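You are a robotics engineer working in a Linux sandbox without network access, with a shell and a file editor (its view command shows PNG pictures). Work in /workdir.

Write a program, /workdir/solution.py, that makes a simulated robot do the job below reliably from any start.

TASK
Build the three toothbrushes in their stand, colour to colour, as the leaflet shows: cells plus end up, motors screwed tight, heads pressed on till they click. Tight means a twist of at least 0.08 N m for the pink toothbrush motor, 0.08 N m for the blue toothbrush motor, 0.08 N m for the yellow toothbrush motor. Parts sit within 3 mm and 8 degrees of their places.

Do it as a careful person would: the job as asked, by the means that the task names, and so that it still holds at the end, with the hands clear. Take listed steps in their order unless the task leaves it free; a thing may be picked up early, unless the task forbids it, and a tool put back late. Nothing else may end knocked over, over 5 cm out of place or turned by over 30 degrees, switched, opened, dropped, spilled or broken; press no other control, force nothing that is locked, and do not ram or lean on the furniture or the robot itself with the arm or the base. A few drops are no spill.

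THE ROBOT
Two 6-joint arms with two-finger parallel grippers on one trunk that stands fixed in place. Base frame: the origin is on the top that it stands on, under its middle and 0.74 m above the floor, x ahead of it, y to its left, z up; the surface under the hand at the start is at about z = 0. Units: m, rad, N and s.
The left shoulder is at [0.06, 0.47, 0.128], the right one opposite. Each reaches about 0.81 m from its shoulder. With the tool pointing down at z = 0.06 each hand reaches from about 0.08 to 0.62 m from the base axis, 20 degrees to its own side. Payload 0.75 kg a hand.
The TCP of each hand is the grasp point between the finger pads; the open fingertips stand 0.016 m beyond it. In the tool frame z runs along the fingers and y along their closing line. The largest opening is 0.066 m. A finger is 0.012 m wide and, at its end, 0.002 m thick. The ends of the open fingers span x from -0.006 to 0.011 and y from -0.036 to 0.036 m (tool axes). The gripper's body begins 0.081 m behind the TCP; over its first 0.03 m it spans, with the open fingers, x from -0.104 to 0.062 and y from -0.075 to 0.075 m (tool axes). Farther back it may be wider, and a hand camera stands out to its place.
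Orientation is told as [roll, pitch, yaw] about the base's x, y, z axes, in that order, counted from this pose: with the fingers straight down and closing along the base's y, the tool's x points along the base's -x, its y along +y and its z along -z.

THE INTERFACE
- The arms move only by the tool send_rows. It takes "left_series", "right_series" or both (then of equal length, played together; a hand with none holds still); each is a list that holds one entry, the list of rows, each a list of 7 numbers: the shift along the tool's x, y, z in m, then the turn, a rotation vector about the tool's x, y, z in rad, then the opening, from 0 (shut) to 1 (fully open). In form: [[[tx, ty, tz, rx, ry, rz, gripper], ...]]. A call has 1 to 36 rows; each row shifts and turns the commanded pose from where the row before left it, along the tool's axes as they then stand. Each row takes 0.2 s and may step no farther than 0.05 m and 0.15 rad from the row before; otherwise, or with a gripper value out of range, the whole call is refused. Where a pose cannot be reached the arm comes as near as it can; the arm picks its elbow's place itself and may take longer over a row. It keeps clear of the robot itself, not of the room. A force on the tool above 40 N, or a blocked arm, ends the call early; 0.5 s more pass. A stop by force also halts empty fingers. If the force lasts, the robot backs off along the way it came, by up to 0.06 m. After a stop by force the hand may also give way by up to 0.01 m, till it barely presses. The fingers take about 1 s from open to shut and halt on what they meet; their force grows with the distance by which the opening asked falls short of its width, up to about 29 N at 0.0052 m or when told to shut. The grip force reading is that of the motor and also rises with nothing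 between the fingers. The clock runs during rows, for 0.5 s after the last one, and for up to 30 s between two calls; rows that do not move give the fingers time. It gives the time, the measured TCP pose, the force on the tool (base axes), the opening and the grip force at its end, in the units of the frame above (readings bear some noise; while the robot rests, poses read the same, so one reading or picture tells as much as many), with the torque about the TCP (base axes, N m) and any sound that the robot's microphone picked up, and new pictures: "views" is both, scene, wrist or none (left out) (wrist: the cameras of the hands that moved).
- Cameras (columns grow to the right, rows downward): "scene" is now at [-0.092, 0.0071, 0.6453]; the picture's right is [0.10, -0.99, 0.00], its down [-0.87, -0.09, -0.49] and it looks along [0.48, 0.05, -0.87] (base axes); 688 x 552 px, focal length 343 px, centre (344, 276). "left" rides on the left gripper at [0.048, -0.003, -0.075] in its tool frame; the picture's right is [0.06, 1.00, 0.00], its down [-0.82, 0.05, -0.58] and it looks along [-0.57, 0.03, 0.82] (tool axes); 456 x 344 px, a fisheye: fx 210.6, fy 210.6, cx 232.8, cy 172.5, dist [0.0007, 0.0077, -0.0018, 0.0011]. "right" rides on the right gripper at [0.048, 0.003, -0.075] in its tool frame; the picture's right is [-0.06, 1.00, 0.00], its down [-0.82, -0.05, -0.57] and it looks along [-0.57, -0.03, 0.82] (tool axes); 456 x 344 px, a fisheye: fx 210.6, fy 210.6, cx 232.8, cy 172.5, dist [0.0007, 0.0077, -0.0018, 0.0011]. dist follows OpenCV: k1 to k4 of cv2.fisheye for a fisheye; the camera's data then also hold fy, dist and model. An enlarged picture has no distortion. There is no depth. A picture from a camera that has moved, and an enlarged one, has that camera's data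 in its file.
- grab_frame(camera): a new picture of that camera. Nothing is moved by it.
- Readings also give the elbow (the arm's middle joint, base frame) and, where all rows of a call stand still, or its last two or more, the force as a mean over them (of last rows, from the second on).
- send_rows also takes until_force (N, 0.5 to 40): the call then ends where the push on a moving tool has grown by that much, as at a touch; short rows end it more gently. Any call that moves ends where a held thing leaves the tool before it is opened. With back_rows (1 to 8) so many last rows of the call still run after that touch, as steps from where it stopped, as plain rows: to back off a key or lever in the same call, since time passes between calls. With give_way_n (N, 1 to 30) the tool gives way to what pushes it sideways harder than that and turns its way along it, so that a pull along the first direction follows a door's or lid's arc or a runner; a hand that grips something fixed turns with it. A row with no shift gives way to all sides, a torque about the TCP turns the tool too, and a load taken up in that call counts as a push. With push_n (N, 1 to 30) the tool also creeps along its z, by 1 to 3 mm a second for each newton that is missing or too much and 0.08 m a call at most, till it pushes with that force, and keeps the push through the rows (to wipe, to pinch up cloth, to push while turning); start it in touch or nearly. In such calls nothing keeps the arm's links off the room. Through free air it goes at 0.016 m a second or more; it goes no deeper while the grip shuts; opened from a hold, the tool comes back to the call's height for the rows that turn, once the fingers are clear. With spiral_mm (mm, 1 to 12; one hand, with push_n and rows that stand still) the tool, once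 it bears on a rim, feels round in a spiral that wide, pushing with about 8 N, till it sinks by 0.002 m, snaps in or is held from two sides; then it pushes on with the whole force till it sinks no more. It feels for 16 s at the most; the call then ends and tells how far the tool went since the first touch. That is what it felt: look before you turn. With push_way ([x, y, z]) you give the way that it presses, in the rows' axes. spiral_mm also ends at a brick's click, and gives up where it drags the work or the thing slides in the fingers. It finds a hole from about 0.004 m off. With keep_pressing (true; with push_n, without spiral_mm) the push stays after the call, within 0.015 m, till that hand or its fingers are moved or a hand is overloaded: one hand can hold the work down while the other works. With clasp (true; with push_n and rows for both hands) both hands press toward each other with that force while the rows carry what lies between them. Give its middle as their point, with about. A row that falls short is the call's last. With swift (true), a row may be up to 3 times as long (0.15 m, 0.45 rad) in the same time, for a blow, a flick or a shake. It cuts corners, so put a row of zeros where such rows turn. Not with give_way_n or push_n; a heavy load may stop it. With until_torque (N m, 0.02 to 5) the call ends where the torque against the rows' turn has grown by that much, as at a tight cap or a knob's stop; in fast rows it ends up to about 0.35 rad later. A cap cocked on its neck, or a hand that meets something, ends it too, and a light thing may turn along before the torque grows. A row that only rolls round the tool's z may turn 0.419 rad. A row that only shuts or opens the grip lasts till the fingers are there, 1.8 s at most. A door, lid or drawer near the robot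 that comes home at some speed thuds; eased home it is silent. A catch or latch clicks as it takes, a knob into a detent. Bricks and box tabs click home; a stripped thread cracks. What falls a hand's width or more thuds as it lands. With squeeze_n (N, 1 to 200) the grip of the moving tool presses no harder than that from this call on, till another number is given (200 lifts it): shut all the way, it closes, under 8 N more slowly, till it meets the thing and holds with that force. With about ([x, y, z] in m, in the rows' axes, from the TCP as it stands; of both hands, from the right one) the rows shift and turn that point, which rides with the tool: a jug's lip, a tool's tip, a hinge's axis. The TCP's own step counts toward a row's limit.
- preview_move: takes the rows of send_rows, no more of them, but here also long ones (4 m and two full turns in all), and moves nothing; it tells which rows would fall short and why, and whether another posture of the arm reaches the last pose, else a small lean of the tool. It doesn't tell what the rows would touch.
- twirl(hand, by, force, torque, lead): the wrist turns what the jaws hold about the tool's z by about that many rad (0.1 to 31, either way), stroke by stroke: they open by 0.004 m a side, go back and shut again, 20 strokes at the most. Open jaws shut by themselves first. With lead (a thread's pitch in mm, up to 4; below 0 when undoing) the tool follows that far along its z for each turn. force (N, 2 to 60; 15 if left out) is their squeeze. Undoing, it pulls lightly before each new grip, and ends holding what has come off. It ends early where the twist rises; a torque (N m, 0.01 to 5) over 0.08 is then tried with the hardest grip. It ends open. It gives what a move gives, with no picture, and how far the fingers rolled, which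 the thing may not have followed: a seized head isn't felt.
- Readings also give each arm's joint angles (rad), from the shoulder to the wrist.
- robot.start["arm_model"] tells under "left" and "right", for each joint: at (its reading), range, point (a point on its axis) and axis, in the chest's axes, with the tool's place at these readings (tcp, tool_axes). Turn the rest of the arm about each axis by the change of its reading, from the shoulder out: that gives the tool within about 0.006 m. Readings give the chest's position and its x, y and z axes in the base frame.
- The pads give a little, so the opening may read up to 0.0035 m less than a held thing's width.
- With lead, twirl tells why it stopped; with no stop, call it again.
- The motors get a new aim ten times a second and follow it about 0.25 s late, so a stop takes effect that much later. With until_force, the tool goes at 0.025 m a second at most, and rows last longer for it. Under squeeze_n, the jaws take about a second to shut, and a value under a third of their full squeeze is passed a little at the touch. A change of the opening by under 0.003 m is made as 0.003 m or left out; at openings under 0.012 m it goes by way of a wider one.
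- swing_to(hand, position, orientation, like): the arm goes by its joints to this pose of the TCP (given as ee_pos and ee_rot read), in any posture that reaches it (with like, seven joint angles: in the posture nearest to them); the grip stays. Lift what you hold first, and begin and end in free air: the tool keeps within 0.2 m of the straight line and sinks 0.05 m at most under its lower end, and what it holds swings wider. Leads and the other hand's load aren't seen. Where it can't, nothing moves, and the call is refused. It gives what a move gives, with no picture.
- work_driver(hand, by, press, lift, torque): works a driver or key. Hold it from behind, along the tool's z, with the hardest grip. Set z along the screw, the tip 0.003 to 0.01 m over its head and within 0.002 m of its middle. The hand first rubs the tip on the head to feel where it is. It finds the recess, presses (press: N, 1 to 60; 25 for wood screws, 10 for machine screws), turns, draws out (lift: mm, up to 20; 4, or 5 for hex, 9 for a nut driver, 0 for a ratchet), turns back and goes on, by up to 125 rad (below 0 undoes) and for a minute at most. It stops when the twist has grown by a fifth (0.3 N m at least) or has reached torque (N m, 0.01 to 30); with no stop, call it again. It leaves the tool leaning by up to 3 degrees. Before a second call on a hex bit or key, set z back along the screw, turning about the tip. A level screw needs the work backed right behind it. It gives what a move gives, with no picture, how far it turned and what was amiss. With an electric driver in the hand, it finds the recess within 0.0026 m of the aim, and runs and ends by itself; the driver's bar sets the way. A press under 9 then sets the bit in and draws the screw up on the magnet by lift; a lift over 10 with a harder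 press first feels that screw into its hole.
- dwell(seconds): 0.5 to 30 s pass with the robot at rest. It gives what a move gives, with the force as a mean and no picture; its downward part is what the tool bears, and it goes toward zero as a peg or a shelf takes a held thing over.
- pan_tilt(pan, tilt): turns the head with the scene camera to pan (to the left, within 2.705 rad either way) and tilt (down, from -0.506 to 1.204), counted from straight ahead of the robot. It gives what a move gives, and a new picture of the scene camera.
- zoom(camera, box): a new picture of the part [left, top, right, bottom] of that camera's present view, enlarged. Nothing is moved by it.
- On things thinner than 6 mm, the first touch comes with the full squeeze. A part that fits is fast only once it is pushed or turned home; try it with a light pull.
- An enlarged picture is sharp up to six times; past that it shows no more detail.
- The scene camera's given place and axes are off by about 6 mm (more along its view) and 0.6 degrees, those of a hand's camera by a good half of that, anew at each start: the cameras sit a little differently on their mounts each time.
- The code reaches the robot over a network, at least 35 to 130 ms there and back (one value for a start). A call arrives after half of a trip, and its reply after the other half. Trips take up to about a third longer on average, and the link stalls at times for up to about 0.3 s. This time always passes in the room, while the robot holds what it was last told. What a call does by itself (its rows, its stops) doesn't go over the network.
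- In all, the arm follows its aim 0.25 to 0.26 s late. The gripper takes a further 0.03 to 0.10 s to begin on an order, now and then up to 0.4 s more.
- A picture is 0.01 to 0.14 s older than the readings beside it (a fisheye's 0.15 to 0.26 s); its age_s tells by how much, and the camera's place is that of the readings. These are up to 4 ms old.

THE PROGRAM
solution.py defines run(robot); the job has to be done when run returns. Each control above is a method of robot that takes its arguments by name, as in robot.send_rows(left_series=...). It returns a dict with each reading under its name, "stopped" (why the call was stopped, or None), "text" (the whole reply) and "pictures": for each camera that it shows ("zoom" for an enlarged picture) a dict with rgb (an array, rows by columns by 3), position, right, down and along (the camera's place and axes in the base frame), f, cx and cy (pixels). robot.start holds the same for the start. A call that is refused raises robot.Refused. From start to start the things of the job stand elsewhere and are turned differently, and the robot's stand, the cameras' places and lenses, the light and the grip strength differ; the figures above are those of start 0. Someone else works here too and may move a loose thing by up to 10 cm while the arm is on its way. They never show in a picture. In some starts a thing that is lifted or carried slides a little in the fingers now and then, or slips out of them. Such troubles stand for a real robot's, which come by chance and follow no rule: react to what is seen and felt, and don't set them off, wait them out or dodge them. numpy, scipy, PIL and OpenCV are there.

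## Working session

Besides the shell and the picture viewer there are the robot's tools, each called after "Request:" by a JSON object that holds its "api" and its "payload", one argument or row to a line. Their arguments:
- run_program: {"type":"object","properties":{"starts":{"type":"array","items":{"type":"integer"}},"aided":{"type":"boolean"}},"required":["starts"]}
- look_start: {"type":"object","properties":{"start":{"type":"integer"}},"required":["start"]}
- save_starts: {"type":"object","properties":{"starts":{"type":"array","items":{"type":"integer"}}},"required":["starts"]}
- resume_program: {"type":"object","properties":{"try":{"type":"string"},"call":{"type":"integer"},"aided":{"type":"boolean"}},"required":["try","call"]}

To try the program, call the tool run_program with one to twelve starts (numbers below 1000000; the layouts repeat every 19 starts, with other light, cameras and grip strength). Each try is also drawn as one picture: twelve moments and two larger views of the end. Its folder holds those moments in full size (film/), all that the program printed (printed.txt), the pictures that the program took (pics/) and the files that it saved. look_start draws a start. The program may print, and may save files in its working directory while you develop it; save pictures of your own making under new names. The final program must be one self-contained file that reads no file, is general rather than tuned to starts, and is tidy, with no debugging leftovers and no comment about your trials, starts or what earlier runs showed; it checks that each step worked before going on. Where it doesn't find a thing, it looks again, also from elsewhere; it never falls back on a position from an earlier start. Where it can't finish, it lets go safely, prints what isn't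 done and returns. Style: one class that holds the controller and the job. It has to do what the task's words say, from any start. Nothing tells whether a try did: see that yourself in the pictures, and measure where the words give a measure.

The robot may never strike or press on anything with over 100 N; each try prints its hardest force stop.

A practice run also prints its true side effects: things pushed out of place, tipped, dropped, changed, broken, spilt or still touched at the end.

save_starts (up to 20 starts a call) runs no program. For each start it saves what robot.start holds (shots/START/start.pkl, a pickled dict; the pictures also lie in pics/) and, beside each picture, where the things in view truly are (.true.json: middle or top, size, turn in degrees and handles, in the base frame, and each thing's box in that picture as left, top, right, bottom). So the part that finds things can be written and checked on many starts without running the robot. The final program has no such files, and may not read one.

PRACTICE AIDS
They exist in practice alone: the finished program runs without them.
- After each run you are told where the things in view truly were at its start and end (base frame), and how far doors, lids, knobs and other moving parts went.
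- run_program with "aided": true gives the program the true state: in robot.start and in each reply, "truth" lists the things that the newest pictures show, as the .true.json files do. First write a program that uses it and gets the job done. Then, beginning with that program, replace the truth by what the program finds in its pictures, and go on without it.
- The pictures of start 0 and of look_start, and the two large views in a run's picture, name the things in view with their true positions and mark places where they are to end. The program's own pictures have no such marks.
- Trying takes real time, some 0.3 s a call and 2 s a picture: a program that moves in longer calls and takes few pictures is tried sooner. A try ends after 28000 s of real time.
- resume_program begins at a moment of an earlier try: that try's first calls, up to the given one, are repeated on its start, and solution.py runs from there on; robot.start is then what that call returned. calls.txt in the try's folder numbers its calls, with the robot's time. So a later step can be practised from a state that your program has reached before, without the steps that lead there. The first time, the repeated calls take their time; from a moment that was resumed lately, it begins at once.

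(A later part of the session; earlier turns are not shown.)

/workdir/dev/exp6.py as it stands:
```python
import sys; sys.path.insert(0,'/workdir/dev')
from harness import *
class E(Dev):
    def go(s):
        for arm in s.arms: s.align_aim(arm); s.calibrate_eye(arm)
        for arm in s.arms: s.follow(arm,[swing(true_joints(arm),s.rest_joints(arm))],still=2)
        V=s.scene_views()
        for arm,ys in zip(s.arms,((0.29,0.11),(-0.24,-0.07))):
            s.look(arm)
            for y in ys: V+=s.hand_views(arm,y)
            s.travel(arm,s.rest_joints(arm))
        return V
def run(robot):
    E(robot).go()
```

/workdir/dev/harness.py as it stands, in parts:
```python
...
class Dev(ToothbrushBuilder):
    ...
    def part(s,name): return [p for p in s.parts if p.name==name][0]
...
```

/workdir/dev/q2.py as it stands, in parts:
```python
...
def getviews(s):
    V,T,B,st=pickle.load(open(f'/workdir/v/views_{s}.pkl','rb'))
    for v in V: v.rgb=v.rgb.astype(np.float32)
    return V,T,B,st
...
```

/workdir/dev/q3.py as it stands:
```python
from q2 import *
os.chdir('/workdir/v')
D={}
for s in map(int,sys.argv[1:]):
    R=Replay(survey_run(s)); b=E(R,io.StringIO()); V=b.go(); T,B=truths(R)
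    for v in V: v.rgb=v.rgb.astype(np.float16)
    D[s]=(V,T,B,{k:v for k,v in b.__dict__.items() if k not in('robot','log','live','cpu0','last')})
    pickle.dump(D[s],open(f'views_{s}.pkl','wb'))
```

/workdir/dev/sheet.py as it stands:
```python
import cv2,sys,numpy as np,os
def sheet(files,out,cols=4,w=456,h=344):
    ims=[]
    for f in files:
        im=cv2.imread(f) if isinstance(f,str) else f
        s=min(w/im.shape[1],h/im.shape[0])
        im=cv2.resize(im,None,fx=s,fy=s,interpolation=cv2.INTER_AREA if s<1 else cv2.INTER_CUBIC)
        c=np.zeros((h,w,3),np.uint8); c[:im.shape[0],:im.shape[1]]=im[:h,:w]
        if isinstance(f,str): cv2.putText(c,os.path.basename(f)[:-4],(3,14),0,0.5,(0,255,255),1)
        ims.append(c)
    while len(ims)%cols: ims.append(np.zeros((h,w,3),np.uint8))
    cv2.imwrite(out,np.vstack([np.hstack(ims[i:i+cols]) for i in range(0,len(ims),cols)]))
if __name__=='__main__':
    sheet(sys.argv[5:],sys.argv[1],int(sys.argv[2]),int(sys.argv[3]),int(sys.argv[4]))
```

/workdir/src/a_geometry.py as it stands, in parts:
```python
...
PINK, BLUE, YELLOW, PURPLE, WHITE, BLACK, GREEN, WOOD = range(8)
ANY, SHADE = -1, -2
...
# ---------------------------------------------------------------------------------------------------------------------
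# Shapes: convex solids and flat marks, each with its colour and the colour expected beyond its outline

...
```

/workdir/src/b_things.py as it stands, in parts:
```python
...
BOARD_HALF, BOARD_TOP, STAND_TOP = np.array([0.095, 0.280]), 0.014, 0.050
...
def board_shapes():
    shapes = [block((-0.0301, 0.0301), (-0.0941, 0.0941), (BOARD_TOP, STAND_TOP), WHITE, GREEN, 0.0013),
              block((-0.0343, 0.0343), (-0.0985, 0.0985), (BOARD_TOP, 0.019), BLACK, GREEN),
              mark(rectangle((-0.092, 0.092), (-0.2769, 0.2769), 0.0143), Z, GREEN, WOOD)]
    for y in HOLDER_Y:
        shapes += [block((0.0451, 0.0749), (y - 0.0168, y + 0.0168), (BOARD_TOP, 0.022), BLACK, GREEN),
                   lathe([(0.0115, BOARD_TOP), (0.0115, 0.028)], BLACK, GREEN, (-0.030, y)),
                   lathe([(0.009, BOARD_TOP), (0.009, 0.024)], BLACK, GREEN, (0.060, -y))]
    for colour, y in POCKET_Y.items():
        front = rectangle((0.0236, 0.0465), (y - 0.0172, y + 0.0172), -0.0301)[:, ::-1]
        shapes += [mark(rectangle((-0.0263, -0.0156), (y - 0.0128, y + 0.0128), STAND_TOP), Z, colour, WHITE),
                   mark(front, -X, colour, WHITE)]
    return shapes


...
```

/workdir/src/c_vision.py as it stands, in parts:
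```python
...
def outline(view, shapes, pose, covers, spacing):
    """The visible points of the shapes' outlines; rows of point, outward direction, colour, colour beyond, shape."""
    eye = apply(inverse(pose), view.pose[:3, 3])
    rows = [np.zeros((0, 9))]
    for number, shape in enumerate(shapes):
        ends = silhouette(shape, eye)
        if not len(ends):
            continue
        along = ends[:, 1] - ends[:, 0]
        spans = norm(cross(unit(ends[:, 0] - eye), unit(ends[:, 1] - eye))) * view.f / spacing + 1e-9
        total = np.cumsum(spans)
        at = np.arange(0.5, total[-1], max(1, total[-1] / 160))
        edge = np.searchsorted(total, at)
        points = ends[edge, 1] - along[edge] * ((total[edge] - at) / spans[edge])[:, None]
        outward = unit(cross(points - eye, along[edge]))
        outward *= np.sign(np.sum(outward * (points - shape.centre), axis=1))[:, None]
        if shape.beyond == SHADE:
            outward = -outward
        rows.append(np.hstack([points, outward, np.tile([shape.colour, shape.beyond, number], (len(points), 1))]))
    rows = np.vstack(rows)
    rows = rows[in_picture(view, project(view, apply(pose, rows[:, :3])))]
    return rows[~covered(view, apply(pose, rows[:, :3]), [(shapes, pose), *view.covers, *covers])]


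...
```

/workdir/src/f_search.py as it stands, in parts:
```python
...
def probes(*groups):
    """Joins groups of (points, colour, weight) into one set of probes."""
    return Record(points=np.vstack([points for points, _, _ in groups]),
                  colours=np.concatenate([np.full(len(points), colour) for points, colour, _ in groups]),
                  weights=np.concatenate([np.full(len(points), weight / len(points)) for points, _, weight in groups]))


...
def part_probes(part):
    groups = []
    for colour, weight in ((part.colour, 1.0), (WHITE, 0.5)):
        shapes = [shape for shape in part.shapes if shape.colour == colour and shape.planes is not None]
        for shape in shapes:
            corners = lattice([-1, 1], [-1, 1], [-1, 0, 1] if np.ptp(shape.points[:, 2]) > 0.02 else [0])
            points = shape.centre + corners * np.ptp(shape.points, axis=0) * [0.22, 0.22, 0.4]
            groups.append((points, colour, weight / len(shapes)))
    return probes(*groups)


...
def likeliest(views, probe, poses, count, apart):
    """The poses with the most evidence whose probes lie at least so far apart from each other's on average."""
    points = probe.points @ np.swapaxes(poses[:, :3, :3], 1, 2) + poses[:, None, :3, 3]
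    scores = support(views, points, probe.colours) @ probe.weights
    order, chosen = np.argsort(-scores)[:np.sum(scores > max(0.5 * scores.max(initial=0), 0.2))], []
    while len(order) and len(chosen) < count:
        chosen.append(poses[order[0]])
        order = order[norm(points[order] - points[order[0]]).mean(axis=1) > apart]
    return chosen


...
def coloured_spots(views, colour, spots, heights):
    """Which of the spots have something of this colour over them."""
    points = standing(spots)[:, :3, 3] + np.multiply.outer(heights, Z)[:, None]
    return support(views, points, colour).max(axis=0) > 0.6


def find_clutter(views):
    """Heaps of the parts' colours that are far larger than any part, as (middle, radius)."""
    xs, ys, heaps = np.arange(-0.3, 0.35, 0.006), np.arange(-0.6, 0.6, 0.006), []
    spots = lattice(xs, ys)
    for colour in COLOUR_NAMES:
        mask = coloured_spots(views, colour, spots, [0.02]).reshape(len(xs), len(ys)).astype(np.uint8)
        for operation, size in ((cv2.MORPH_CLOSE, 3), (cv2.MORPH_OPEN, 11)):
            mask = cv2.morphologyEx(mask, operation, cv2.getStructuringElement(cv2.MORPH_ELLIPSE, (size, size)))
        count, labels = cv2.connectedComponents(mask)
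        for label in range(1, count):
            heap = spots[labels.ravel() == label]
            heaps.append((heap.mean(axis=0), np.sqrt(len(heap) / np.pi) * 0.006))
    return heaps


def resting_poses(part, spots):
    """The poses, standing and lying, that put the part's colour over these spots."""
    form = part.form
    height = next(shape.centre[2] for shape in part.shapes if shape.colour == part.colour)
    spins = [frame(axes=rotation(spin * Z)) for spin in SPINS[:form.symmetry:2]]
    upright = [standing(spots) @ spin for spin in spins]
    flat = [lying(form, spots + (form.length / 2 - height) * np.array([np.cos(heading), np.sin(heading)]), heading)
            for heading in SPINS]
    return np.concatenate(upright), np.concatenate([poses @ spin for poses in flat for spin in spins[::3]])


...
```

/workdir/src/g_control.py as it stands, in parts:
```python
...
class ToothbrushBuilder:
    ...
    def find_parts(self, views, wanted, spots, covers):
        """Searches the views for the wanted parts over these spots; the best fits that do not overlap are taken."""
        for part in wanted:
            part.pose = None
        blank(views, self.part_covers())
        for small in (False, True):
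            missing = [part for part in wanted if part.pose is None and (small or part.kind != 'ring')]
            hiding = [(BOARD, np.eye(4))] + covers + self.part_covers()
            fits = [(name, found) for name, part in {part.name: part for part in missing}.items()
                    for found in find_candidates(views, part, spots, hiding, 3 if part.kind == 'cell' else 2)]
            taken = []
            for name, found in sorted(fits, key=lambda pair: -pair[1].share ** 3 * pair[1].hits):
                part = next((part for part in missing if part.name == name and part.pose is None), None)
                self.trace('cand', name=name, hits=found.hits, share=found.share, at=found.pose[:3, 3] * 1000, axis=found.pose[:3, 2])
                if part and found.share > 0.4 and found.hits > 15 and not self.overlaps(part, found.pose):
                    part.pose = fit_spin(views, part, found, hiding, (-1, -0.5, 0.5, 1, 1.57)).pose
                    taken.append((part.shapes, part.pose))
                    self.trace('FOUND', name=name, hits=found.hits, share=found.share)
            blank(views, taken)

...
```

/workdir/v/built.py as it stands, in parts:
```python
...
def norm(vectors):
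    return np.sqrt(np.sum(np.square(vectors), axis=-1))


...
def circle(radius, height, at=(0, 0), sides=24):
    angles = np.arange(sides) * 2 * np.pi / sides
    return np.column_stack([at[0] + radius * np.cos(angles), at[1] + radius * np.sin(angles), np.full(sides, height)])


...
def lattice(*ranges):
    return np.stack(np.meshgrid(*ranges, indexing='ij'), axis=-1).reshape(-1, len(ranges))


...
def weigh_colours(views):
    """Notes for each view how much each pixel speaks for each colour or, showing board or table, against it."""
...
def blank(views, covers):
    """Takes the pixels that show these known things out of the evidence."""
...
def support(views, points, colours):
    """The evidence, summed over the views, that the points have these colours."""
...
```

View /workdir/v/s.jpg

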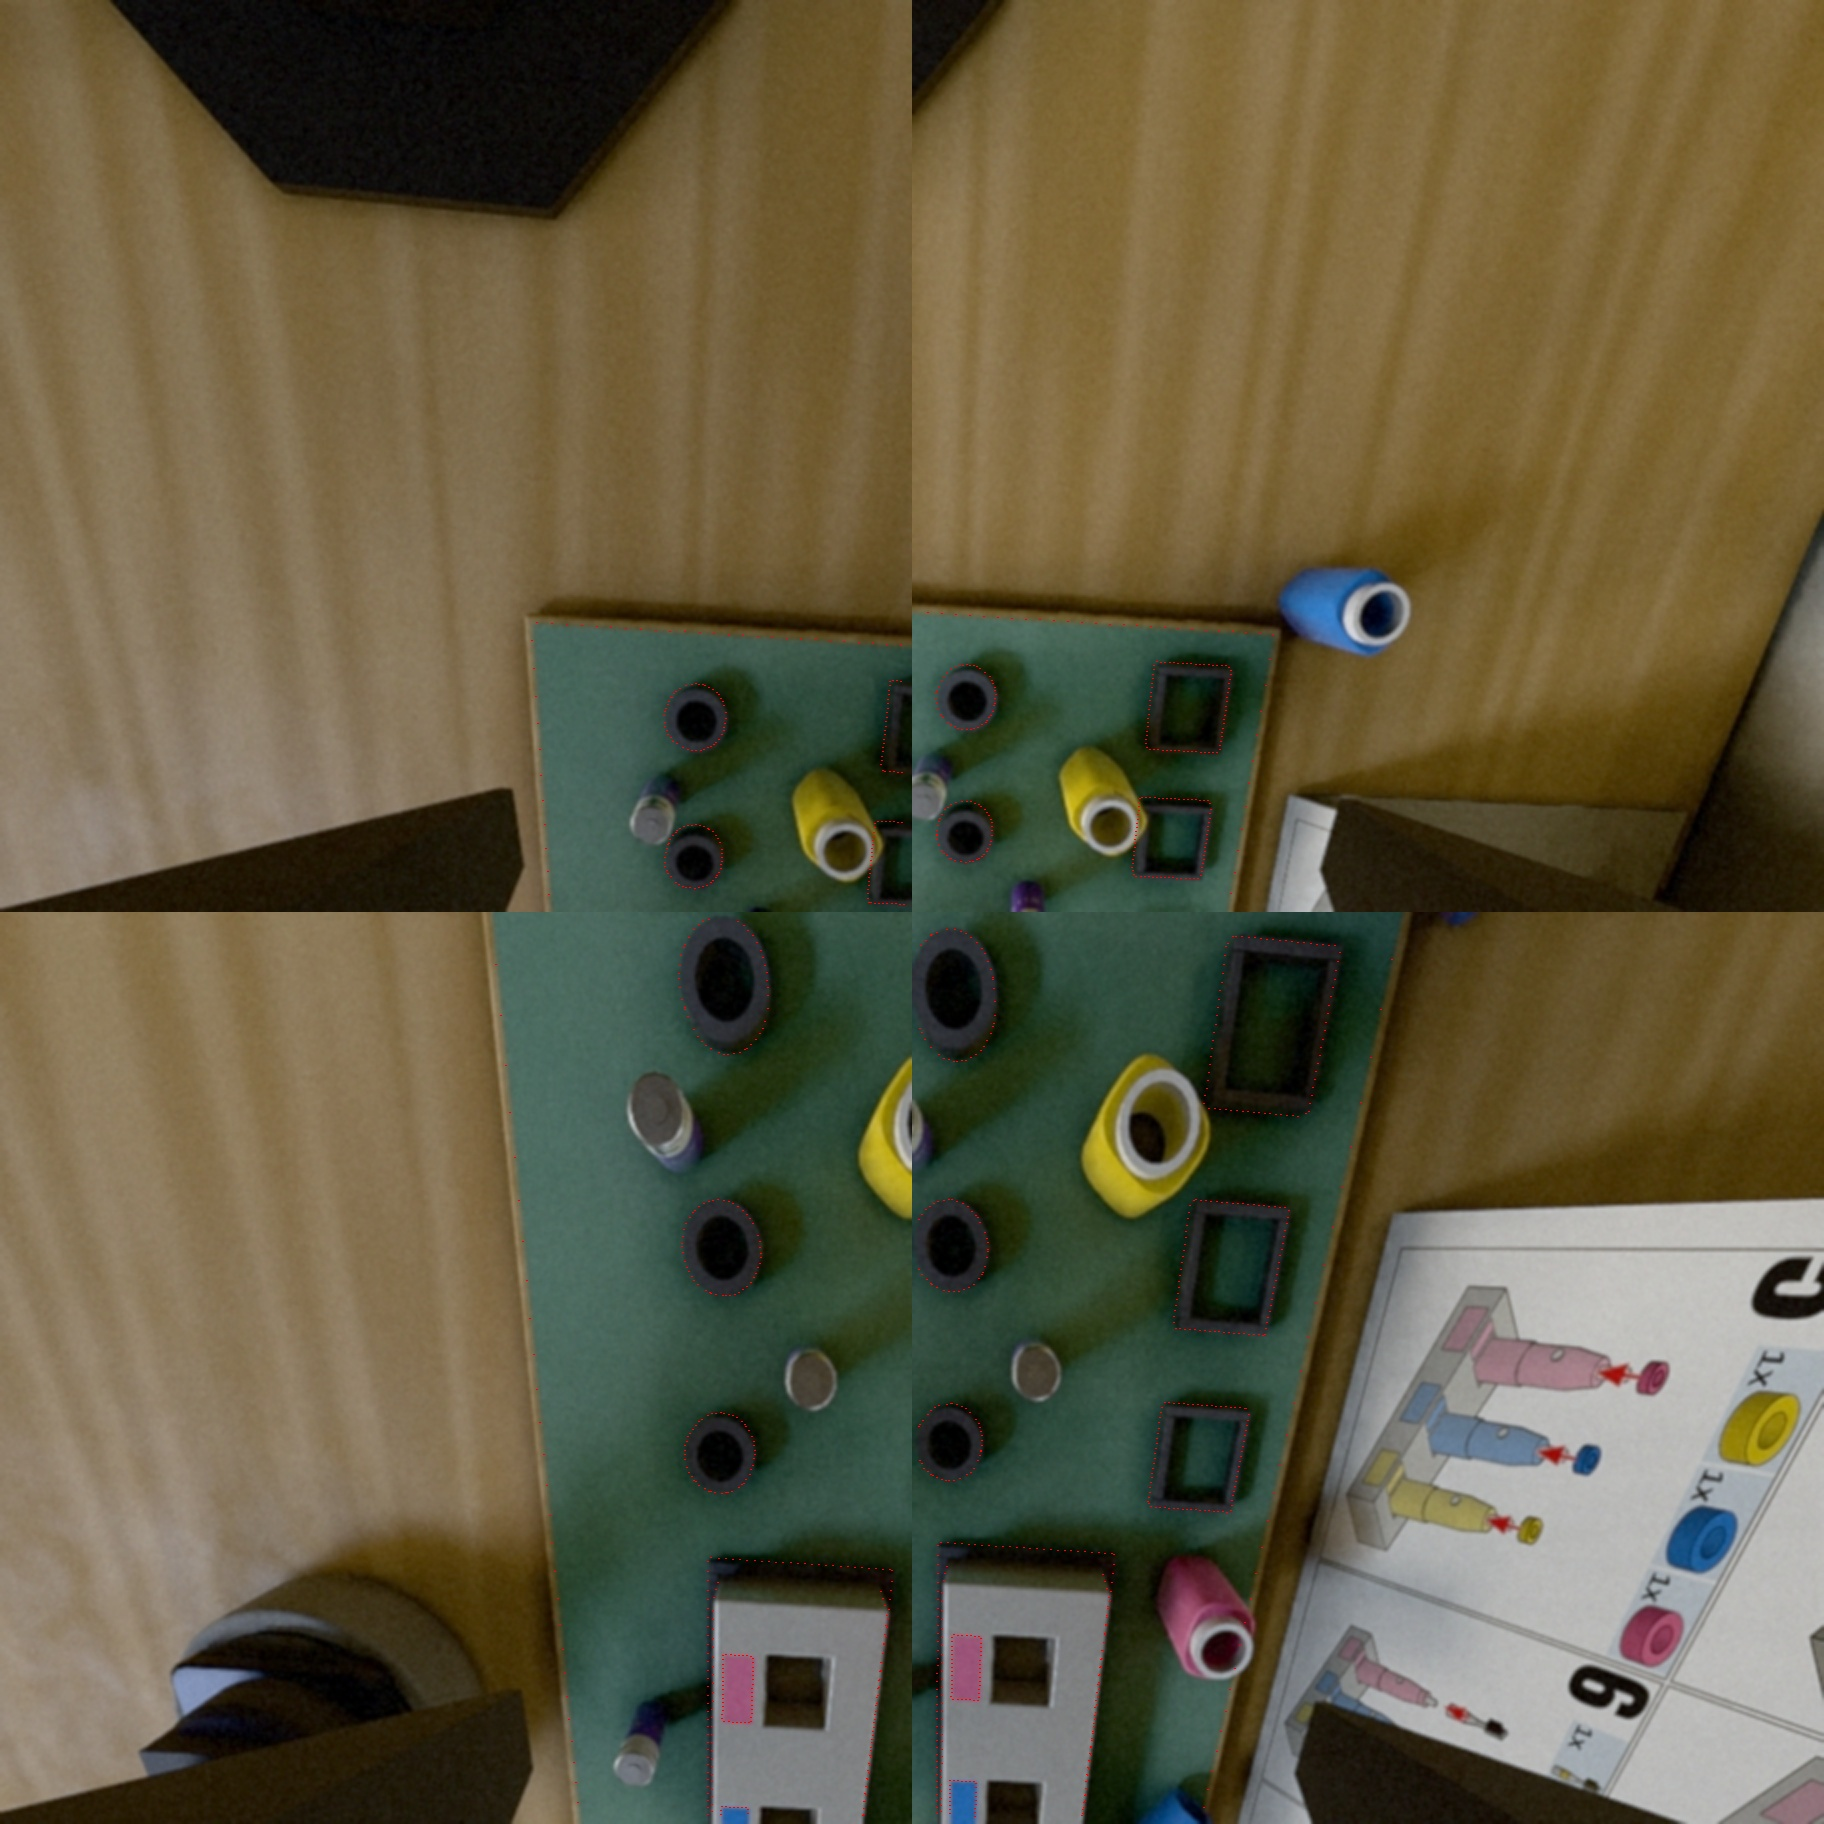

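```bash
cd /workdir; python3 - <<'E'
p='src/b_things.py'; s=open(p).read()
s=s.replace("(BOARD_TOP, 0.019), BLACK, GREEN),","(BOARD_TOP, 0.019), ANY),")
s=s.replace("(BOARD_TOP, 0.022), BLACK, GREEN),","(BOARD_TOP, 0.022), ANY),")
open(p,'w').write(s)
p='src/c_vision.py'; s=open(p).read()
s=s.replace("        if not len(ends):\n            continue\n        along","        if shape.colour == ANY or not len(ends):\n            continue\n        along")
open(p,'w').write(s)
p='src/a_geometry.py'; s=open(p).read()
s=s.replace("# Shapes: convex solids and flat marks, each with its colour and the colour expected beyond its outline","# Shapes: convex solids and flat marks, each with its colour and the colour expected beyond its outline.\n# A solid of ANY colour is not looked for; it only hides other things.")
open(p,'w').write(s)
E
export OMP_NUM_THREADS=1; (python3 dev/q3.py 1 2 3 6 & python3 dev/q3.py 8 10 17 18; wait); python3 dev/q6.py | head -40 | awk '{printf "%s | ", $0} NR%2==0{print ""}';  (python3 dev/q2.py 1 2 3 6 & python3 dev/q2.py 8 10 17 18; wait)
```

```text
1 0 0.75 [ 0.135   0.0075  0.0894  0.3703 -2.0104  0.1307] | 1 1 0.78 [ 0.7452 -0.2293  0.3449 -2.6897 -4.9977  3.9864] | 
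1 2 0.73 [-0.0807 -0.0091 -0.1852  0.9348  0.4288 -0.2698] | 1 3 0.79 [-0.6315  0.0371 -0.4397 -2.7934 -2.4478  2.0907] | 
1 4 0.7 [-0.1469 -0.1235 -0.0525 -2.6911  1.79    1.4467] | 2 0 0.72 [-0.101  -0.0868 -0.1455 -0.342   3.9689 -0.1849] | 
2 1 0.84 [-0.4321  0.0779 -0.4376  2.9181 11.5371 -1.454 ] | 2 2 0.63 [-0.2175  0.0509  0.1009  1.1683  5.0313 -0.7442] | 
2 3 0.75 [-0.3862  0.0382 -0.589  -3.4257  1.1545  1.6853] | 2 4 0.73 [-0.1069 -0.1287  0.0078 -2.4485  1.9661  0.7134] | 
3 0 0.79 [-0.1141 -0.0267 -0.166   0.5151  5.833   0.1546] | 3 1 0.71 [-0.2091 -0.2908 -1.2455 -4.5419 13.7132  1.4167] | 
3 2 0.72 [-0.0634 -0.032   0.2202 -0.1783  3.0173 -0.4331] | 3 3 0.79 [-0.1546  0.0089 -0.1073 -1.6026  4.6569  0.4195] | 
3 4 0.71 [-0.1505 -0.0817  0.0394 -1.2044  2.0628  0.992 ] | 6 0 0.72 [-0.0579 -0.0143 -0.3156  0.0283  7.8987  0.2946] | 
6 1 0.75 [-0.6281 -0.1989 -1.0893 -2.0981 12.9732 -0.5619] | 6 2 0.61 [-0.324   0.1337 -0.0749  1.3816  6.7778 -1.39  ] | 
6 3 0.66 [-1.1095 -0.3781 -2.7569  4.2624  1.915  -0.2947] | 6 4 0.7 [-0.156   0.0202  0.208   3.3804  0.5901 -0.1603] | 
8 0 0.82 [-0.4933 -0.0437 -0.7003  0.6594 20.1471  0.1672] | 8 1 0.8 [-0.0512 -0.0581 -0.5281  1.0884  3.5813  0.2381] | 
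8 2 0.63 [-0.0647  0.1416 -0.0697  1.619   2.2542 -0.3019] | 8 3 0.88 [-0.2376 -0.0737 -1.0922 -4.2296 -2.9056  0.5558] | 
8 4 0.62 [-0.0823 -0.6124  0.0473  1.0583  0.584   0.8268] | 10 0 0.73 [ 0.0621 -0.189  -0.1227 -0.0631  0.1204 -0.1579] | 
10 1 0.78 [-0.2583  0.1392 -0.6645  1.9973  5.4388 -0.6605] | 10 2 0.65 [-0.2672  0.0839 -0.1284  1.612   4.0176 -0.9505] | 
10 3 0.77 [-0.3584  0.197  -0.308  -0.6728 -0.4792  1.1866] | 10 4 0.76 [-0.1139  0.0034  0.0694 -0.8395  2.3242  0.8824] | 
17 0 0.74 [ 0.0401 -0.1174 -0.634  -2.3337  5.787  -0.888 ] | 17 1 0.73 [-0.1906 -0.2698 -0.0627  1.819  14.0181 -1.1572] | 
17 2 0.59 [-0.2395  0.0392  0.1624  1.3185  6.2073 -1.1972] | 17 3 0.76 [-0.4697  0.1946 -0.6162 -5.0022  1.4418  1.0481] | 
17 4 0.74 [-0.0957 -0.0615  0.0294 -1.5937  2.1232  0.6634] | 18 0 0.77 [ 0.2099 -0.1998 -0.2306 -0.4069  0.3162 -0.2208] | 
18 1 0.77 [-0.1611 -0.0056 -0.794   0.1264 12.4586 -0.3984] | 18 2 0.6 [-0.093  -0.0123  0.2158 -0.3349  3.6928 -0.357 ] | 
18 3 0.79 [-0.206   0.0669 -0.6155 -1.5827 -1.0302  0.6187] | 18 4 0.72 [-0.0166  0.0639  0.27    0.9487  1.1733  0.0082] | 
8 0.8s 7.8s ['at=[  57. -372.] r=33.9', 'at=[ 134.4 -466.4] r=55.8']
1 0.9s 8.0s ['at=[  74.9 -369.4] r=46.3', 'at=[ 152.9 -442.5] r=45.9']
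2 0.8s 8.7s ['at=[  76.9 -369.3] r=53.1', 'at=[ 155.7 -483.5] r=56.2']
10 0.7s 9.2s ['at=[  68.  -382.8] r=55.3', 'at=[ 196.8 -535.3] r=45.8'] blue handle:MISSING
3 0.6s 7.5s ['at=[  81.  -358.7] r=38.9'] yellow motor:d[ 1. -1. -2.] tilt0 spin0 blue ring:d[ 0. -2.  0.] tilt7 spin0
17 0.8s 8.3s ['at=[  65.3 -369.5] r=41.9', 'at=[ 132.8 -471.1] r=51.9'] blue handle:d[ 0. -0.  0.] tilt1 spin-65
6 0.6s 6.7s ['at=[  74.  -363.4] r=46.5', 'at=[ 136.1 -463.5] r=58.8'] pink ring:d[ 0. -1.  3.] tilt-0 spin0
18 0.6s 9.4s []
```

```bash
cd /workdir; cat > dev/q7.py <<'E'
from q2 import *
from sheet import sheet
ims=[]
for s in (1,3,10,18):
    V,T,B,st=getviews(s); weigh_colours(V)
    for v in V: blank([v],v.covers)
    xs, ys = np.arange(-0.3, 0.35, 0.004), np.arange(-0.6, -0.1, 0.004); spots=lattice(xs,ys)
    pts=np.column_stack([spots,np.full(len(spots),0.03)])
    e=support(V,pts,YELLOW).reshape(len(xs),len(ys))
    ims+=[(np.clip(V[0].rgb,0,1)**.8*255).astype(np.uint8)[...,::-1],(np.clip(V[8].rgb,0,1)**.8*255).astype(np.uint8)[...,::-1],(np.clip(V[7].rgb,0,1)**.8*255).astype(np.uint8)[...,::-1],cv2.cvtColor((np.clip(e/4+0.5,0,1)*255).astype(np.uint8),cv2.COLOR_GRAY2BGR)]
sheet(ims,'/workdir/v/s.jpg',4,300,260)
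E
python3 dev/q7.py; grep "blue handle" v/q2_10.txt v/q2_17.txt
```

```text
v/q2_10.txt:   0.0 #0 cand name=blue handle hits=84.1 share=0.37 at=[76.8 11.7 28.6] axis=[-0.5 -0.9 -0.1]
v/q2_10.txt:   0.0 #0 cand name=blue handle hits=69.1 share=0.386 at=[126.1 272.4   0.2] axis=[ 0. -0.  1.]
v/q2_10.txt:   0.0 #0 cand name=blue handle hits=89.4 share=0.326 at=[ 50.2 -48.2  17.8] axis=[0.3 0.9 0.2]
v/q2_10.txt:   0.0 #0 cand name=blue handle hits=43.4 share=0.151 at=[61.2 -8.8 13.7] axis=[0. 0. 1.]
v/q2_10.txt:   0.0 #0 cand name=blue handle hits=69.1 share=0.386 at=[126.1 272.4   0.2] axis=[ 0. -0.  1.]
v/q2_10.txt:   0.0 #0 cand name=blue handle hits=16.7 share=0.0891 at=[-157.7   27.    15.1] axis=[-0.9 -0.5 -0. ]
v/q2_10.txt:   0.0 #0 cand name=blue handle hits=8.57 share=0.0539 at=[-205.5   -5.    12.1] axis=[-0.2  1.   0. ]
v/q2_17.txt:   0.0 #0 cand name=blue handle hits=83.5 share=0.668 at=[109.4 288.6  -0.1] axis=[ 0. -0.  1.]
v/q2_17.txt:   0.0 #0 FOUND name=blue handle hits=83.5 share=0.668
v/q2_17.txt:   0.0 #0 cand name=blue handle hits=100 share=0.533 at=[81.  -7.9 29.1] axis=[-0.5 -0.8 -0. ]
v/q2_17.txt:   0.0 #0 cand name=blue handle hits=81.7 share=0.368 at=[ 47.6 -58.5  20.9] axis=[0.6 0.8 0.1]
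v/q2_17.txt:   0.0 #0 cand name=blue handle hits=12 share=0.0593 at=[ 73.5 -22.1  14.1] axis=[-0.  0.  1.]
```

View /workdir/v/s.jpg

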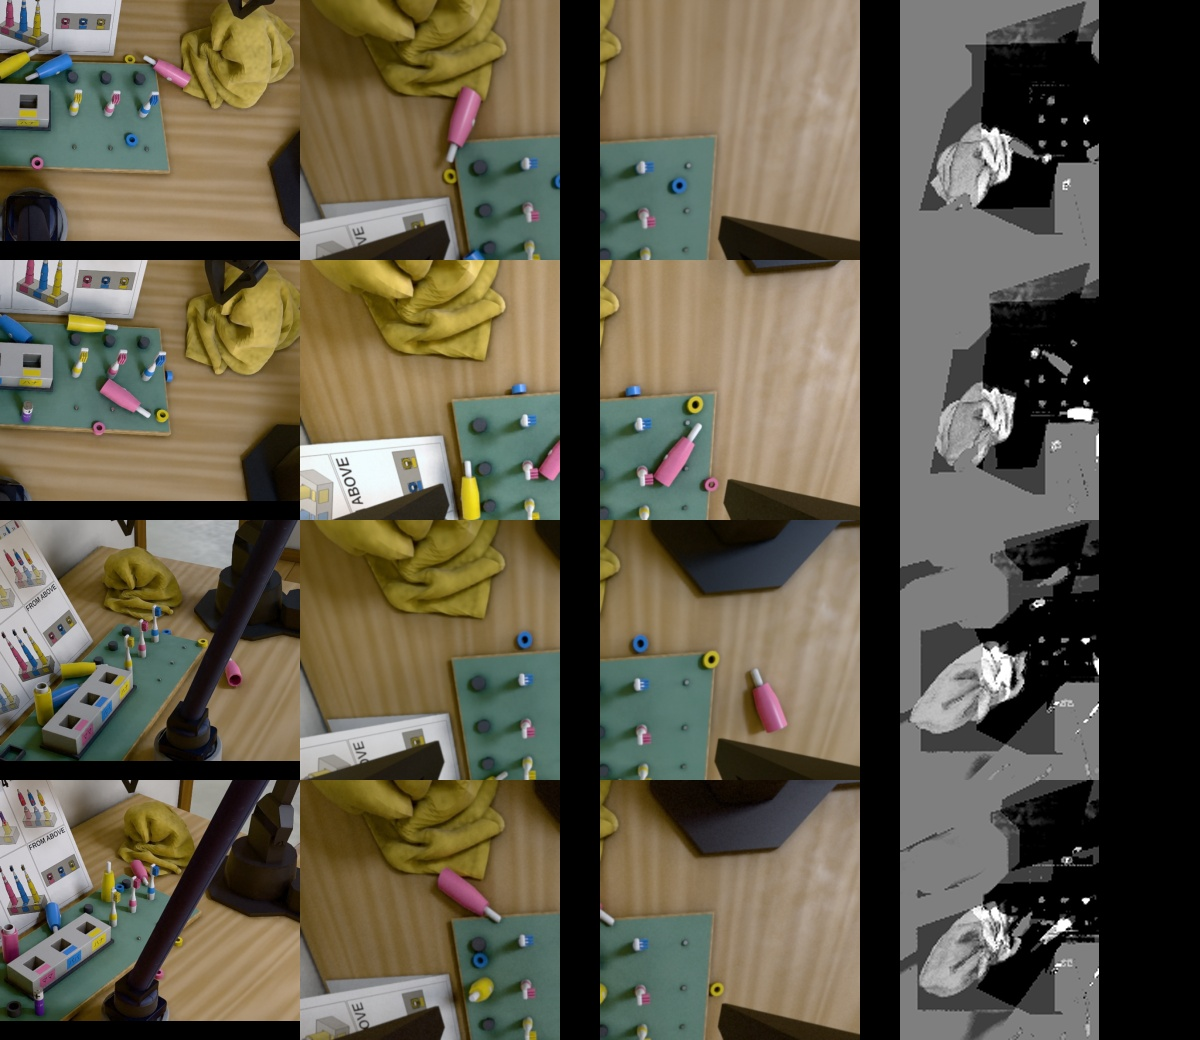

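```bash
cd /workdir; python3 - <<'E'
p='src/f_search.py'; s=open(p).read()
old=s[s.index("def find_clutter"):s.index("def resting_poses")]
new='''def find_clutter(views):
    """Heaps of the parts' colours that are far larger than any part, as circles (middle, radius) that fill them."""
    xs, ys, heaps = np.arange(-0.3, 0.35, 0.005), np.arange(-0.6, 0.6, 0.005), []
    spots = lattice(xs, ys)
    for colour in COLOUR_NAMES:
        mask = coloured_spots(views, colour, spots, [0.025]).reshape(len(xs), len(ys)).astype(np.uint8)
        mask = cv2.morphologyEx(mask, cv2.MORPH_CLOSE, np.ones((3, 3), np.uint8))
        depth = 0.005 * cv2.distanceTransform(np.pad(mask, 1), cv2.DIST_L2, 5)[1:-1, 1:-1].ravel()
        while depth.max() > 0.032:
            heaps.append((spots[depth.argmax()], depth.max()))
            depth[norm(spots - heaps[-1][0]) < depth.max()] = 0
    return heaps


'''
s=s.replace(old,new).replace("max(axis=0) > 0.6","max(axis=0) > 0.25")
open(p,'w').write(s)
p='src/g_control.py'; s=open(p).read()
s=s.replace("if part and found.share > 0.4 and found.hits > 15","if part and found.share > 0.3 and found.hits > 15")
open(p,'w').write(s)
E
export OMP_NUM_THREADS=1; (python3 dev/q2.py 1 2 3 6 0 4 5 7 9 & python3 dev/q2.py 8 10 17 18 11 12 13 14 15 16; wait) | sed 's/at=//g; s/  */ /g'; cat dev/p3.py
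```

```text
1 0.9s 8.7s ['[ 130. -455.] r=59.922493', '[ 110. -365.] r=39.953495', '[ 65. -365.] r=35.0']
8 1.0s 10.8s ['[ 140. -450.] r=56.968994', '[ 90. -360.] r=40.984497', '[ 130. -390.] r=37.953495'] yellow ring:MISSING
2 0.7s 9.1s ['[ 155. -460.] r=59.922493', '[ 80. -360.] r=45.984497'] yellow ring:MISSING
10 0.9s 12.6s ['[ 175. -505.] r=59.922493', '[ 75. -365.] r=47.953503', '[ 125. -370.] r=35.984497', '[ 115. -490.] r=32.9535']
3 0.6s 8.3s ['[ 130. -460.] r=49.968994', '[ 75. -360.] r=40.0'] yellow motor:d[ 1. -1. -2.] tilt0 spin0 blue ring:d[ 1. -1. -0.] tilt-6 spin0
17 0.9s 9.4s ['[ 135. -460.] r=54.922497', '[ 70. -365.] r=40.984497'] blue handle:d[ 0. -0. 0.] tilt1 spin-65
6 0.8s 8.6s ['[ 145. -450.] r=60.0', '[ 70. -360.] r=40.984497'] pink ring:d[ 0. -1. 2.] tilt1 spin0
18 0.7s 9.1s ['[ 190. -505.] r=50.937996', '[ 135. -490.] r=35.968998', '[ 55. -390.] r=35.0']
0 0.7s 8.7s ['[ 95. -395.] r=70.90699', '[ 140. -450.] r=61.968994'] blue handle:d[-4. -3. 3.] tilt-4 spin0 pink motor:d[-3. 2. 1.] tilt1 spin0
4 0.7s 7.5s ['[ 125. -445.] r=64.92249', '[ 75. -390.] r=56.968994'] pink handle:d[ 0. -0. -0.] tilt0 spin65 blue handle:d[-1. -1. 1.] tilt0 spin-14
11 0.6s 12.5s ['[ 145. -445.] r=53.953495', '[ 65. -375.] r=42.9535', '[ 70. -420.] r=39.953495'] blue handle:d[-3. -3. 5.] tilt1 spin0 blue motor:d[-2. -0. 2.] tilt-1 spin0 yellow ring:MISSING
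5 0.5s 9.2s ['[ 70. -395.] r=50.984493', '[ 125. -470.] r=43.937996', '[ 110. -360.] r=35.984497', '[ 170. -475.] r=32.9535'] pink motor:d[-0. 1. 3.] tilt1 spin0 yellow ring:d[1. 1. 5.] tilt89 spin0
12 0.7s 9.9s ['[ 85. -380.] r=57.937992', '[ 125. -465.] r=45.984497', '[ 85. -440.] r=35.968998', '[ 170. -485.] r=32.9535'] yellow ring:MISSING
7 0.6s 8.6s ['[ 145. -460.] r=56.968994', '[ 70. -375.] r=42.968994', '[ 115. -360.] r=40.0', '[ 70. -420.] r=36.968998'] pink motor:d[-2. 1. -1.] tilt-6 spin0
13 0.6s 7.8s ['[ 75. -380.] r=51.96899', '[ 120. -460.] r=50.937996', '[ 170. -450.] r=32.9535'] yellow ring:MISSING
9 0.6s 8.4s ['[ 95. -395.] r=73.98449', '[ 135. -460.] r=61.92249'] blue handle:d[-1. -1. 2.] tilt1 spin0
14 0.6s 9.4s ['[ 115. -460.] r=39.953495', '[ 65. -370.] r=38.9845', '[ 155. -470.] r=37.953495'] blue handle:d[-3. -2. 3.] tilt1 spin0 pink motor:d[-3. 2. 2.] tilt-0 spin0 yellow motor:d[-2. 2. 2.] tilt-0 spin0 pink ring:MISSING
15 0.6s 7.6s ['[ 80. -390.] r=61.92249', '[ 110. -450.] r=48.999996', '[ 175. -485.] r=37.953495'] pink handle:d[-0. -0. 0.] tilt1 spin54
16 0.6s 7.8s ['[ 125. -460.] r=49.999996', '[ 75. -365.] r=45.984497', '[ 65. -410.] r=41.968998', '[ 155. -420.] r=35.0'] pink motor:d[-4. 2. 1.] tilt-0 spin0
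from p1 import *
def why(s,name):
    b=setup(s); p=b.part(name); G=all_grasps(p.kind); T=(p.pose@G.poses).reshape(-1,4,4)
    for q in b.parts:
        if list(FORMS).index(q.kind)<list(FORMS).index(p.kind): q.pose=None
    for a in b.arms:
        O=b.obstacles(a,[p]); J=joints_for(a,T); ok=np.flatnonzero((slack(a,J)>0)&(T[:,2,2]<0.1)&(abs(T[:,2,1])<.72))
        if not len(ok): continue
        P,R=arm_balls(a,J[ok],hand_balls(p.form.width+SPARE_OPENING)); g=gaps(P,R,O); g[:,:18]+=0.002
        for i in np.argsort(-g.min(1))[:3]:
            k=g[i].argmin(); per=[gaps(P[i,k:k+1],R[k],[o])[0] for o in O]; o=O[np.argmin(per)]; w,t=divmod(ok[i],24)
            print('   ',s,name,a.name,'grip',w//len(LEANS),'lean',round(np.degrees(LEANS[w%len(LEANS)])),'z',T[ok[i],:3,2],'gap',round(g[i].min()*1000,1),'ball',k,P[i,k]*1000,'obst',o.centre*1000)

for a in sys.argv[1:]:
    k,n=a.split(':'); why(int(k),n)
```

```bash
cd /workdir; grep "yellow ring" v/q2_2.txt v/q2_8.txt v/q2_13.txt | cut -c1-150; grep "pink ring" v/q2_14.txt| cut -c1-150
```

```text
v/q2_2.txt:   0.0 #0 cand name=yellow ring hits=21.4 share=0.278 at=[  24.  -375.9    7.6] axis=[0.7 0.7 0.1]
v/q2_2.txt:   0.0 #0 cand name=yellow ring hits=19.4 share=0.249 at=[  27.9 -373.7    0. ] axis=[ 0. -0.  1.]
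v/q2_2.txt:   0.0 #0 cand name=yellow ring hits=10.9 share=0.173 at=[  34.8 -402.3    0.2] axis=[ 0. -0.  1.]
v/q2_2.txt:   0.0 #0 cand name=yellow ring hits=9.94 share=0.153 at=[  33.7 -402.9   10.5] axis=[-0.3  1.   0. ]
v/q2_8.txt:   0.0 #0 cand name=yellow ring hits=18.9 share=0.263 at=[  29.  -373.3   -0.1] axis=[ 0. -0.  1.]
v/q2_8.txt:   0.0 #0 cand name=yellow ring hits=16.8 share=0.258 at=[  23.3 -376.6    9.1] axis=[ 0.5  0.9 -0. ]
v/q2_8.txt:   0.0 #0 cand name=yellow ring hits=9 share=0.18 at=[  33.1 -403.6    0. ] axis=[-0.  0.  1.]
v/q2_8.txt:   0.0 #0 cand name=yellow ring hits=3.19 share=0.0709 at=[  29.  -390.1    9. ] axis=[ 1. -0. -0.]
v/q2_13.txt:   0.0 #0 cand name=yellow ring hits=11.1 share=0.24 at=[ 159.9 -354.3    8.7] axis=[-0.9 -0.5  0. ]
v/q2_13.txt:   0.0 #0 cand name=yellow ring hits=10.8 share=0.2 at=[ 136.8 -342.1    0.1] axis=[-0. -0.  1.]
v/q2_13.txt:   0.0 #0 cand name=yellow ring hits=10.9 share=0.199 at=[ 151.5 -354.6    0.1] axis=[-0. -0.  1.]
v/q2_13.txt:   0.0 #0 cand name=yellow ring hits=8.67 share=0.158 at=[ 138.4 -346.3    8.5] axis=[ 0.7 -0.7 -0. ]
   0.0 #0 cand name=pink ring hits=9.34 share=0.217 at=[ 144.5 -272.8    8.2] axis=[-0.9 -0.3 -0. ]
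   0.0 #0 cand name=pink ring hits=9.99 share=0.2 at=[ 148.3 -289.1    0. ] axis=[ 0. -0.  1.]
   0.0 #0 cand name=pink ring hits=11.1 share=0.183 at=[ 154.1 -260.1    0. ] axis=[0. 0. 1.]
   0.0 #0 cand name=pink ring hits=10.4 share=0.18 at=[ 146.2 -255.4    8.8] axis=[ 1.  -0.3 -0. ]
```

```bash
cd /workdir; python3 - <<'E'
p='src/f_search.py'; s=open(p).read()
s=s.replace('''            groups.append((points, colour, weight / len(shapes)))
    return probes(*groups)''','''            groups.append((points, colour, weight / len(shapes)))
    middle = groups[0][0].mean(axis=0)
    return probes(*groups, (circle(0.5 * part.form.width + 0.008, middle[2], sides=6), part.colour, -0.6))''')
open(p,'w').write(s)
p='src/g_control.py'; s=open(p).read()
s=s.replace("3 if part.kind == 'cell' else 2)","4 if part.kind == 'cell' else 2)")
open(p,'w').write(s)
E
sed -i 's/\[l\[18:\] for l in log.getvalue().splitlines() if .clutter. in l\],//' dev/q2.py
export OMP_NUM_THREADS=1; (python3 dev/q2.py 1 2 3 6 0 4 5 7 9 & python3 dev/q2.py 8 10 17 18 11 12 13 14 15 16; wait) | sed 's/at=//g; s/  */ /g'; cat dev/p1.py
```

```text
8 0.7s 8.7s yellow ring:MISSING
1 0.8s 10.4s
10 0.6s 10.8s
2 0.8s 12.7s
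17 0.6s 10.1s blue handle:d[-0. -1. -1.] tilt0 spin-62
3 0.8s 10.9s yellow motor:d[ 1. -1. -2.] tilt0 spin0 blue ring:d[-33. 538. 15.] tilt2 spin0
18 0.7s 10.0s pink handle:d[ 24. -21. -29.] tilt98 spin60
6 0.7s 8.9s pink ring:d[-1. -1. 2.] tilt3 spin0
11 0.5s 8.7s blue handle:d[-3. -3. 5.] tilt2 spin0 blue motor:d[-2. -0. 2.] tilt-1 spin0
0 0.6s 8.4s blue handle:d[-4. -3. 4.] tilt-3 spin0 pink motor:d[-3. 2. 1.] tilt1 spin0
12 0.5s 7.3s yellow handle:d[-1. 0. 1.] tilt0 spin13
4 0.7s 10.3s pink handle:d[-0. -0. 0.] tilt0 spin-14
13 0.5s 7.8s
14 0.5s 8.5s blue handle:d[-2. -2. 2.] tilt0 spin0 pink motor:d[-3. 2. 2.] tilt-0 spin0 yellow motor:d[-2. 2. 2.] tilt-0 spin0
5 0.6s 10.0s pink motor:d[-0. 1. 3.] tilt1 spin0
15 0.6s 8.8s pink handle:d[-0. -0. 1.] tilt1 spin58
7 0.5s 9.0s pink handle:d[-0. -0. -0.] tilt0 spin14 yellow handle:d[-1. 0. -0.] tilt0 spin13 pink motor:d[-2. 2. -0.] tilt-6 spin0
9 0.5s 8.0s blue ring:MISSING
16 0.6s 9.5s pink motor:d[-4. 2. 1.] tilt-0 spin0
from exp import *
import pickle,os,json
os.chdir('/workdir/v')
from truth import truth
def setup(s):
    st=pickle.load(open(f'/workdir/shots/{s}/start.pkl','rb')); st['truth']=truth(s)
    b=Exp(Record(start=st,Refused=Exception))
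    lf=[t for t in st['truth'] if 'leaflet' in t['name']]; c=apply(inverse(b.B),lf[0]['centre']) if lf else (0.21,0)
    b.surroundings[0]=prism(frame((c[0]-0.0965,c[1],0),rotation(Y*0.47))@frame((0.04,0,0.15)),(0.04,0.21,0.15))
    for a in b.arms: a.read=b.rest_joints(a)
    return b
if __name__=='__main__':
  for s in map(int,sys.argv[1:]):
    b=setup(s); out=[]; t0=time.time()
    for kind in FORMS:
        todo=list(POCKET_Y)
        while todo:
            P=[plan_move(b.arms,p,c,lambda a:b.obstacles(a,[p])) for c in todo for p in b.parts if p.kind==kind and p.pocket is None and p.pose is not None and p.colour in(c,PURPLE)]
            if not P: out.append('MISSING'); break
            m,*rest=min(P,key=lambda r:r[0].cost); p=m.part; c=m.pocket; d=None
            def txt(m): return f"{m.arm.name[0].upper()}{np.degrees(np.arccos(-m.grasp[2,2])):.0f}:{m.cost:.1f}"
            tag=COLOUR_NAMES[c][0]+kind[:2]+'='
            if m.cost>2.5: d=plan_detour(b.arms,p,*rest,min(m.cost,12))
            if d:
                tag+=f"[{m.cost:.1f}]{txt(d)}@{(d.goal[:2,3]*1000).round().astype(int)}{'lie' if d.goal[2,2]<0.5 else ''}>"; p.pose=d.goal; m=plan_move(b.arms,p,c,lambda a:b.obstacles(a,[p]))[0]
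            out.append(tag+(txt(m) if np.isfinite(m.cost) else 'NONE')); p.pose=m.goal; p.pocket=c; todo.remove(c)
            if kind=='motor': p.pose[2,3]=SCREWED_SEAT
            if kind=='cell': p.pose[2,3]=0.057
            if kind=='ring': p.pose[2,3]=0.148
    print(s,f'{time.time()-t0:.0f}s',*out,flush=True)
```

```bash
cd /workdir; grep -h "yellow ring" v/q2_8.txt | cut -c12-150; grep -h "blue ring" v/q2_3.txt v/q2_9.txt | cut -c12-150; grep -h "pink handle" v/q2_18.txt | cut -c12-150; python3 - <<'E'
p='src/f_search.py'; s=open(p).read()
s=s.replace('''    scores = support(views, points, probe.colours) @ probe.weights
''','''    scores = np.maximum(support(views, points, probe.colours), np.where(probe.weights < 0, 0, -np.inf)) @ probe.weights
''').replace("part.colour, -0.6))","part.colour, -1.0))")
open(p,'w').write(s)
E
export OMP_NUM_THREADS=1; (python3 dev/q2.py 1 2 3 6 0 4 5 7 9 & python3 dev/q2.py 8 10 17 18 11 12 13 14 15 16; wait) | sed 's/at=//g; s/  */ /g'
```

```text
and name=yellow ring hits=21.1 share=0.31 at=[61.4  1.1 23.4] axis=[-1.  -0.2 -0. ]
and name=yellow ring hits=19.7 share=0.235 at=[54.2 12.6 23.6] axis=[ 0.9 -0.5  0.1]
and name=yellow ring hits=17.6 share=0.244 at=[  29.  -373.3    0. ] axis=[ 0. -0.  1.]
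and name=yellow ring hits=20 share=0.218 at=[61.8  2.1 14. ] axis=[-0. -0.  1.]
and name=blue ring hits=24 share=0.558 at=[-29.1 248.3  22.7] axis=[ 0.4  0.9 -0. ]
OUND name=blue ring hits=24 share=0.558
and name=blue ring hits=7.99 share=0.363 at=[-27.8 194.3  14. ] axis=[-0. -0.  1.]
and name=blue ring hits=9.23 share=0.0888 at=[-36.3 243.   22.9] axis=[-0.9 -0.5 -0. ]
and name=blue ring hits=0 share=0 at=[-30. 246.  14.] axis=[0. 0. 1.]
and name=blue ring hits=20.1 share=0.258 at=[118.2 272.    0.2] axis=[-0.  0.  1.]
and name=blue ring hits=16.9 share=0.241 at=[110.8 267.1   8.7] axis=[0.7 0.7 0. ]
and name=blue ring hits=14.5 share=0.22 at=[115.5 285.7   9.8] axis=[ 0.2 -1.  -0. ]
and name=blue ring hits=9.42 share=0.116 at=[144.  264.8   0.1] axis=[0. 0. 1.]
and name=pink handle hits=80.5 share=0.329 at=[62.7 55.5 24.2] axis=[ 0.8 -0.6 -0.1]
OUND name=pink handle hits=80.5 share=0.329
and name=pink handle hits=62.1 share=0.345 at=[  95.3 -324.8   13.6] axis=[-0.8  0.7 -0. ]
and name=pink handle hits=36.6 share=0.1 at=[  -4.8 -190.6   13.7] axis=[0. 0. 1.]
and name=pink handle hits=24.8 share=0.0677 at=[  -4.8 -191.6   13.8] axis=[-0. -0.  1.]
1 0.8s 8.7s
8 0.8s 9.4s yellow ring:MISSING
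2 0.6s 10.1s yellow handle:d[ 17. -16. -31.] tilt107 spin20 yellow ring:MISSING
10 0.7s 11.9s
3 0.7s 9.9s yellow motor:d[ 1. -1. -2.] tilt0 spin0 blue ring:d[ 1. -1. -0.] tilt6 spin0
17 0.6s 10.3s blue handle:d[-0. -1. -1.] tilt0 spin-62
6 0.6s 8.0s pink ring:d[ 0. -1. 2.] tilt1 spin0
18 0.6s 10.4s
0 0.5s 7.4s blue handle:d[-4. -3. 4.] tilt-3 spin0 pink motor:d[-3. 2. 1.] tilt1 spin0
11 0.6s 9.1s pink handle:d[-1. -0. 0.] tilt1 spin-15 blue handle:d[-3. -3. 4.] tilt1 spin0 blue motor:d[-2. -0. 2.] tilt-1 spin0
4 0.5s 9.0s pink handle:d[-0. -0. 0.] tilt0 spin-15
12 0.6s 7.8s yellow handle:d[-1. 0. 1.] tilt0 spin13
5 0.6s 8.2s pink motor:d[-0. 1. 3.] tilt1 spin0 yellow ring:d[1. 1. 4.] tilt91 spin0
13 0.5s 7.8s
7 0.6s 9.6s pink handle:d[-0. -0. -0.] tilt0 spin-50 pink motor:d[-2. 2. -0.] tilt-6 spin0
14 0.5s 9.1s blue handle:d[-2. -2. 2.] tilt0 spin0 pink motor:d[-3. 2. 2.] tilt-0 spin0 yellow motor:d[-2. 2. 2.] tilt-0 spin0
9 0.5s 7.4s
15 0.6s 8.0s yellow handle:d[ 21. 2. -30.] tilt111 spin-15
16 0.6s 8.5s pink motor:d[-4. 2. 1.] tilt-0 spin0
```

```bash
cd /workdir; grep -h "yellow ring" v/q2_8.txt v/q2_2.txt v/q2_5.txt| cut -c12-150; grep -h "yellow handle" v/q2_2.txt | cut -c12-150; python3 - <<'E'
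import cv2
a=cv2.imread('/workdir/v/q2_8.jpg'); cv2.imwrite('/workdir/v/s.jpg',cv2.resize(a,None,fx=.75,fy=.75,interpolation=cv2.INTER_AREA))
E
```

```text
and name=yellow ring hits=25 share=0.368 at=[61.2  1.2 22.7] axis=[-1.  -0.2 -0.1]
and name=yellow ring hits=21 share=0.253 at=[54.3 12.6 23.1] axis=[ 0.9 -0.4  0.1]
and name=yellow ring hits=17.6 share=0.244 at=[  29.  -373.3    0. ] axis=[ 0. -0.  1.]
and name=yellow ring hits=20 share=0.218 at=[61.8  2.1 14. ] axis=[-0. -0.  1.]
and name=yellow ring hits=20.5 share=0.277 at=[  25.7 -377.5    8.2] axis=[0.5 0.9 0. ]
and name=yellow ring hits=19.4 share=0.249 at=[  27.9 -373.7    0. ] axis=[ 0. -0.  1.]
and name=yellow ring hits=14.3 share=0.224 at=[  28.1 -395.5   10.6] axis=[ 0.8 -0.6  0. ]
and name=yellow ring hits=10.9 share=0.173 at=[  34.8 -402.3    0.2] axis=[ 0. -0.  1.]
and name=yellow ring hits=23.2 share=0.645 at=[ -66.9 -225.7   22. ] axis=[ 1.  -0.2 -0. ]
OUND name=yellow ring hits=23.2 share=0.645
and name=yellow ring hits=13.6 share=0.378 at=[ 147.5 -345.9    8. ] axis=[0.4 0.9 0. ]
and name=yellow ring hits=15.3 share=0.347 at=[ 155.6 -352.8    0. ] axis=[0. 0. 1.]
and name=yellow ring hits=8.33 share=0.185 at=[  55.3 -331.9   -0. ] axis=[-0. -0.  1.]
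and name=yellow handle hits=68.4 share=0.362 at=[ 55.6 -35.2  27.6] axis=[ 0.7 -0.7 -0.3]
OUND name=yellow handle hits=68.4 share=0.362
and name=yellow handle hits=78.8 share=0.309 at=[105.5 -78.2  14.3] axis=[-0.8  0.6  0.2]
and name=yellow handle hits=70.8 share=0.284 at=[  60.3 -191.8   13. ] axis=[0. 0. 1.]
and name=yellow handle hits=64.1 share=0.236 at=[  58.9 -190.    13.8] axis=[-0. -0.  1.]
```

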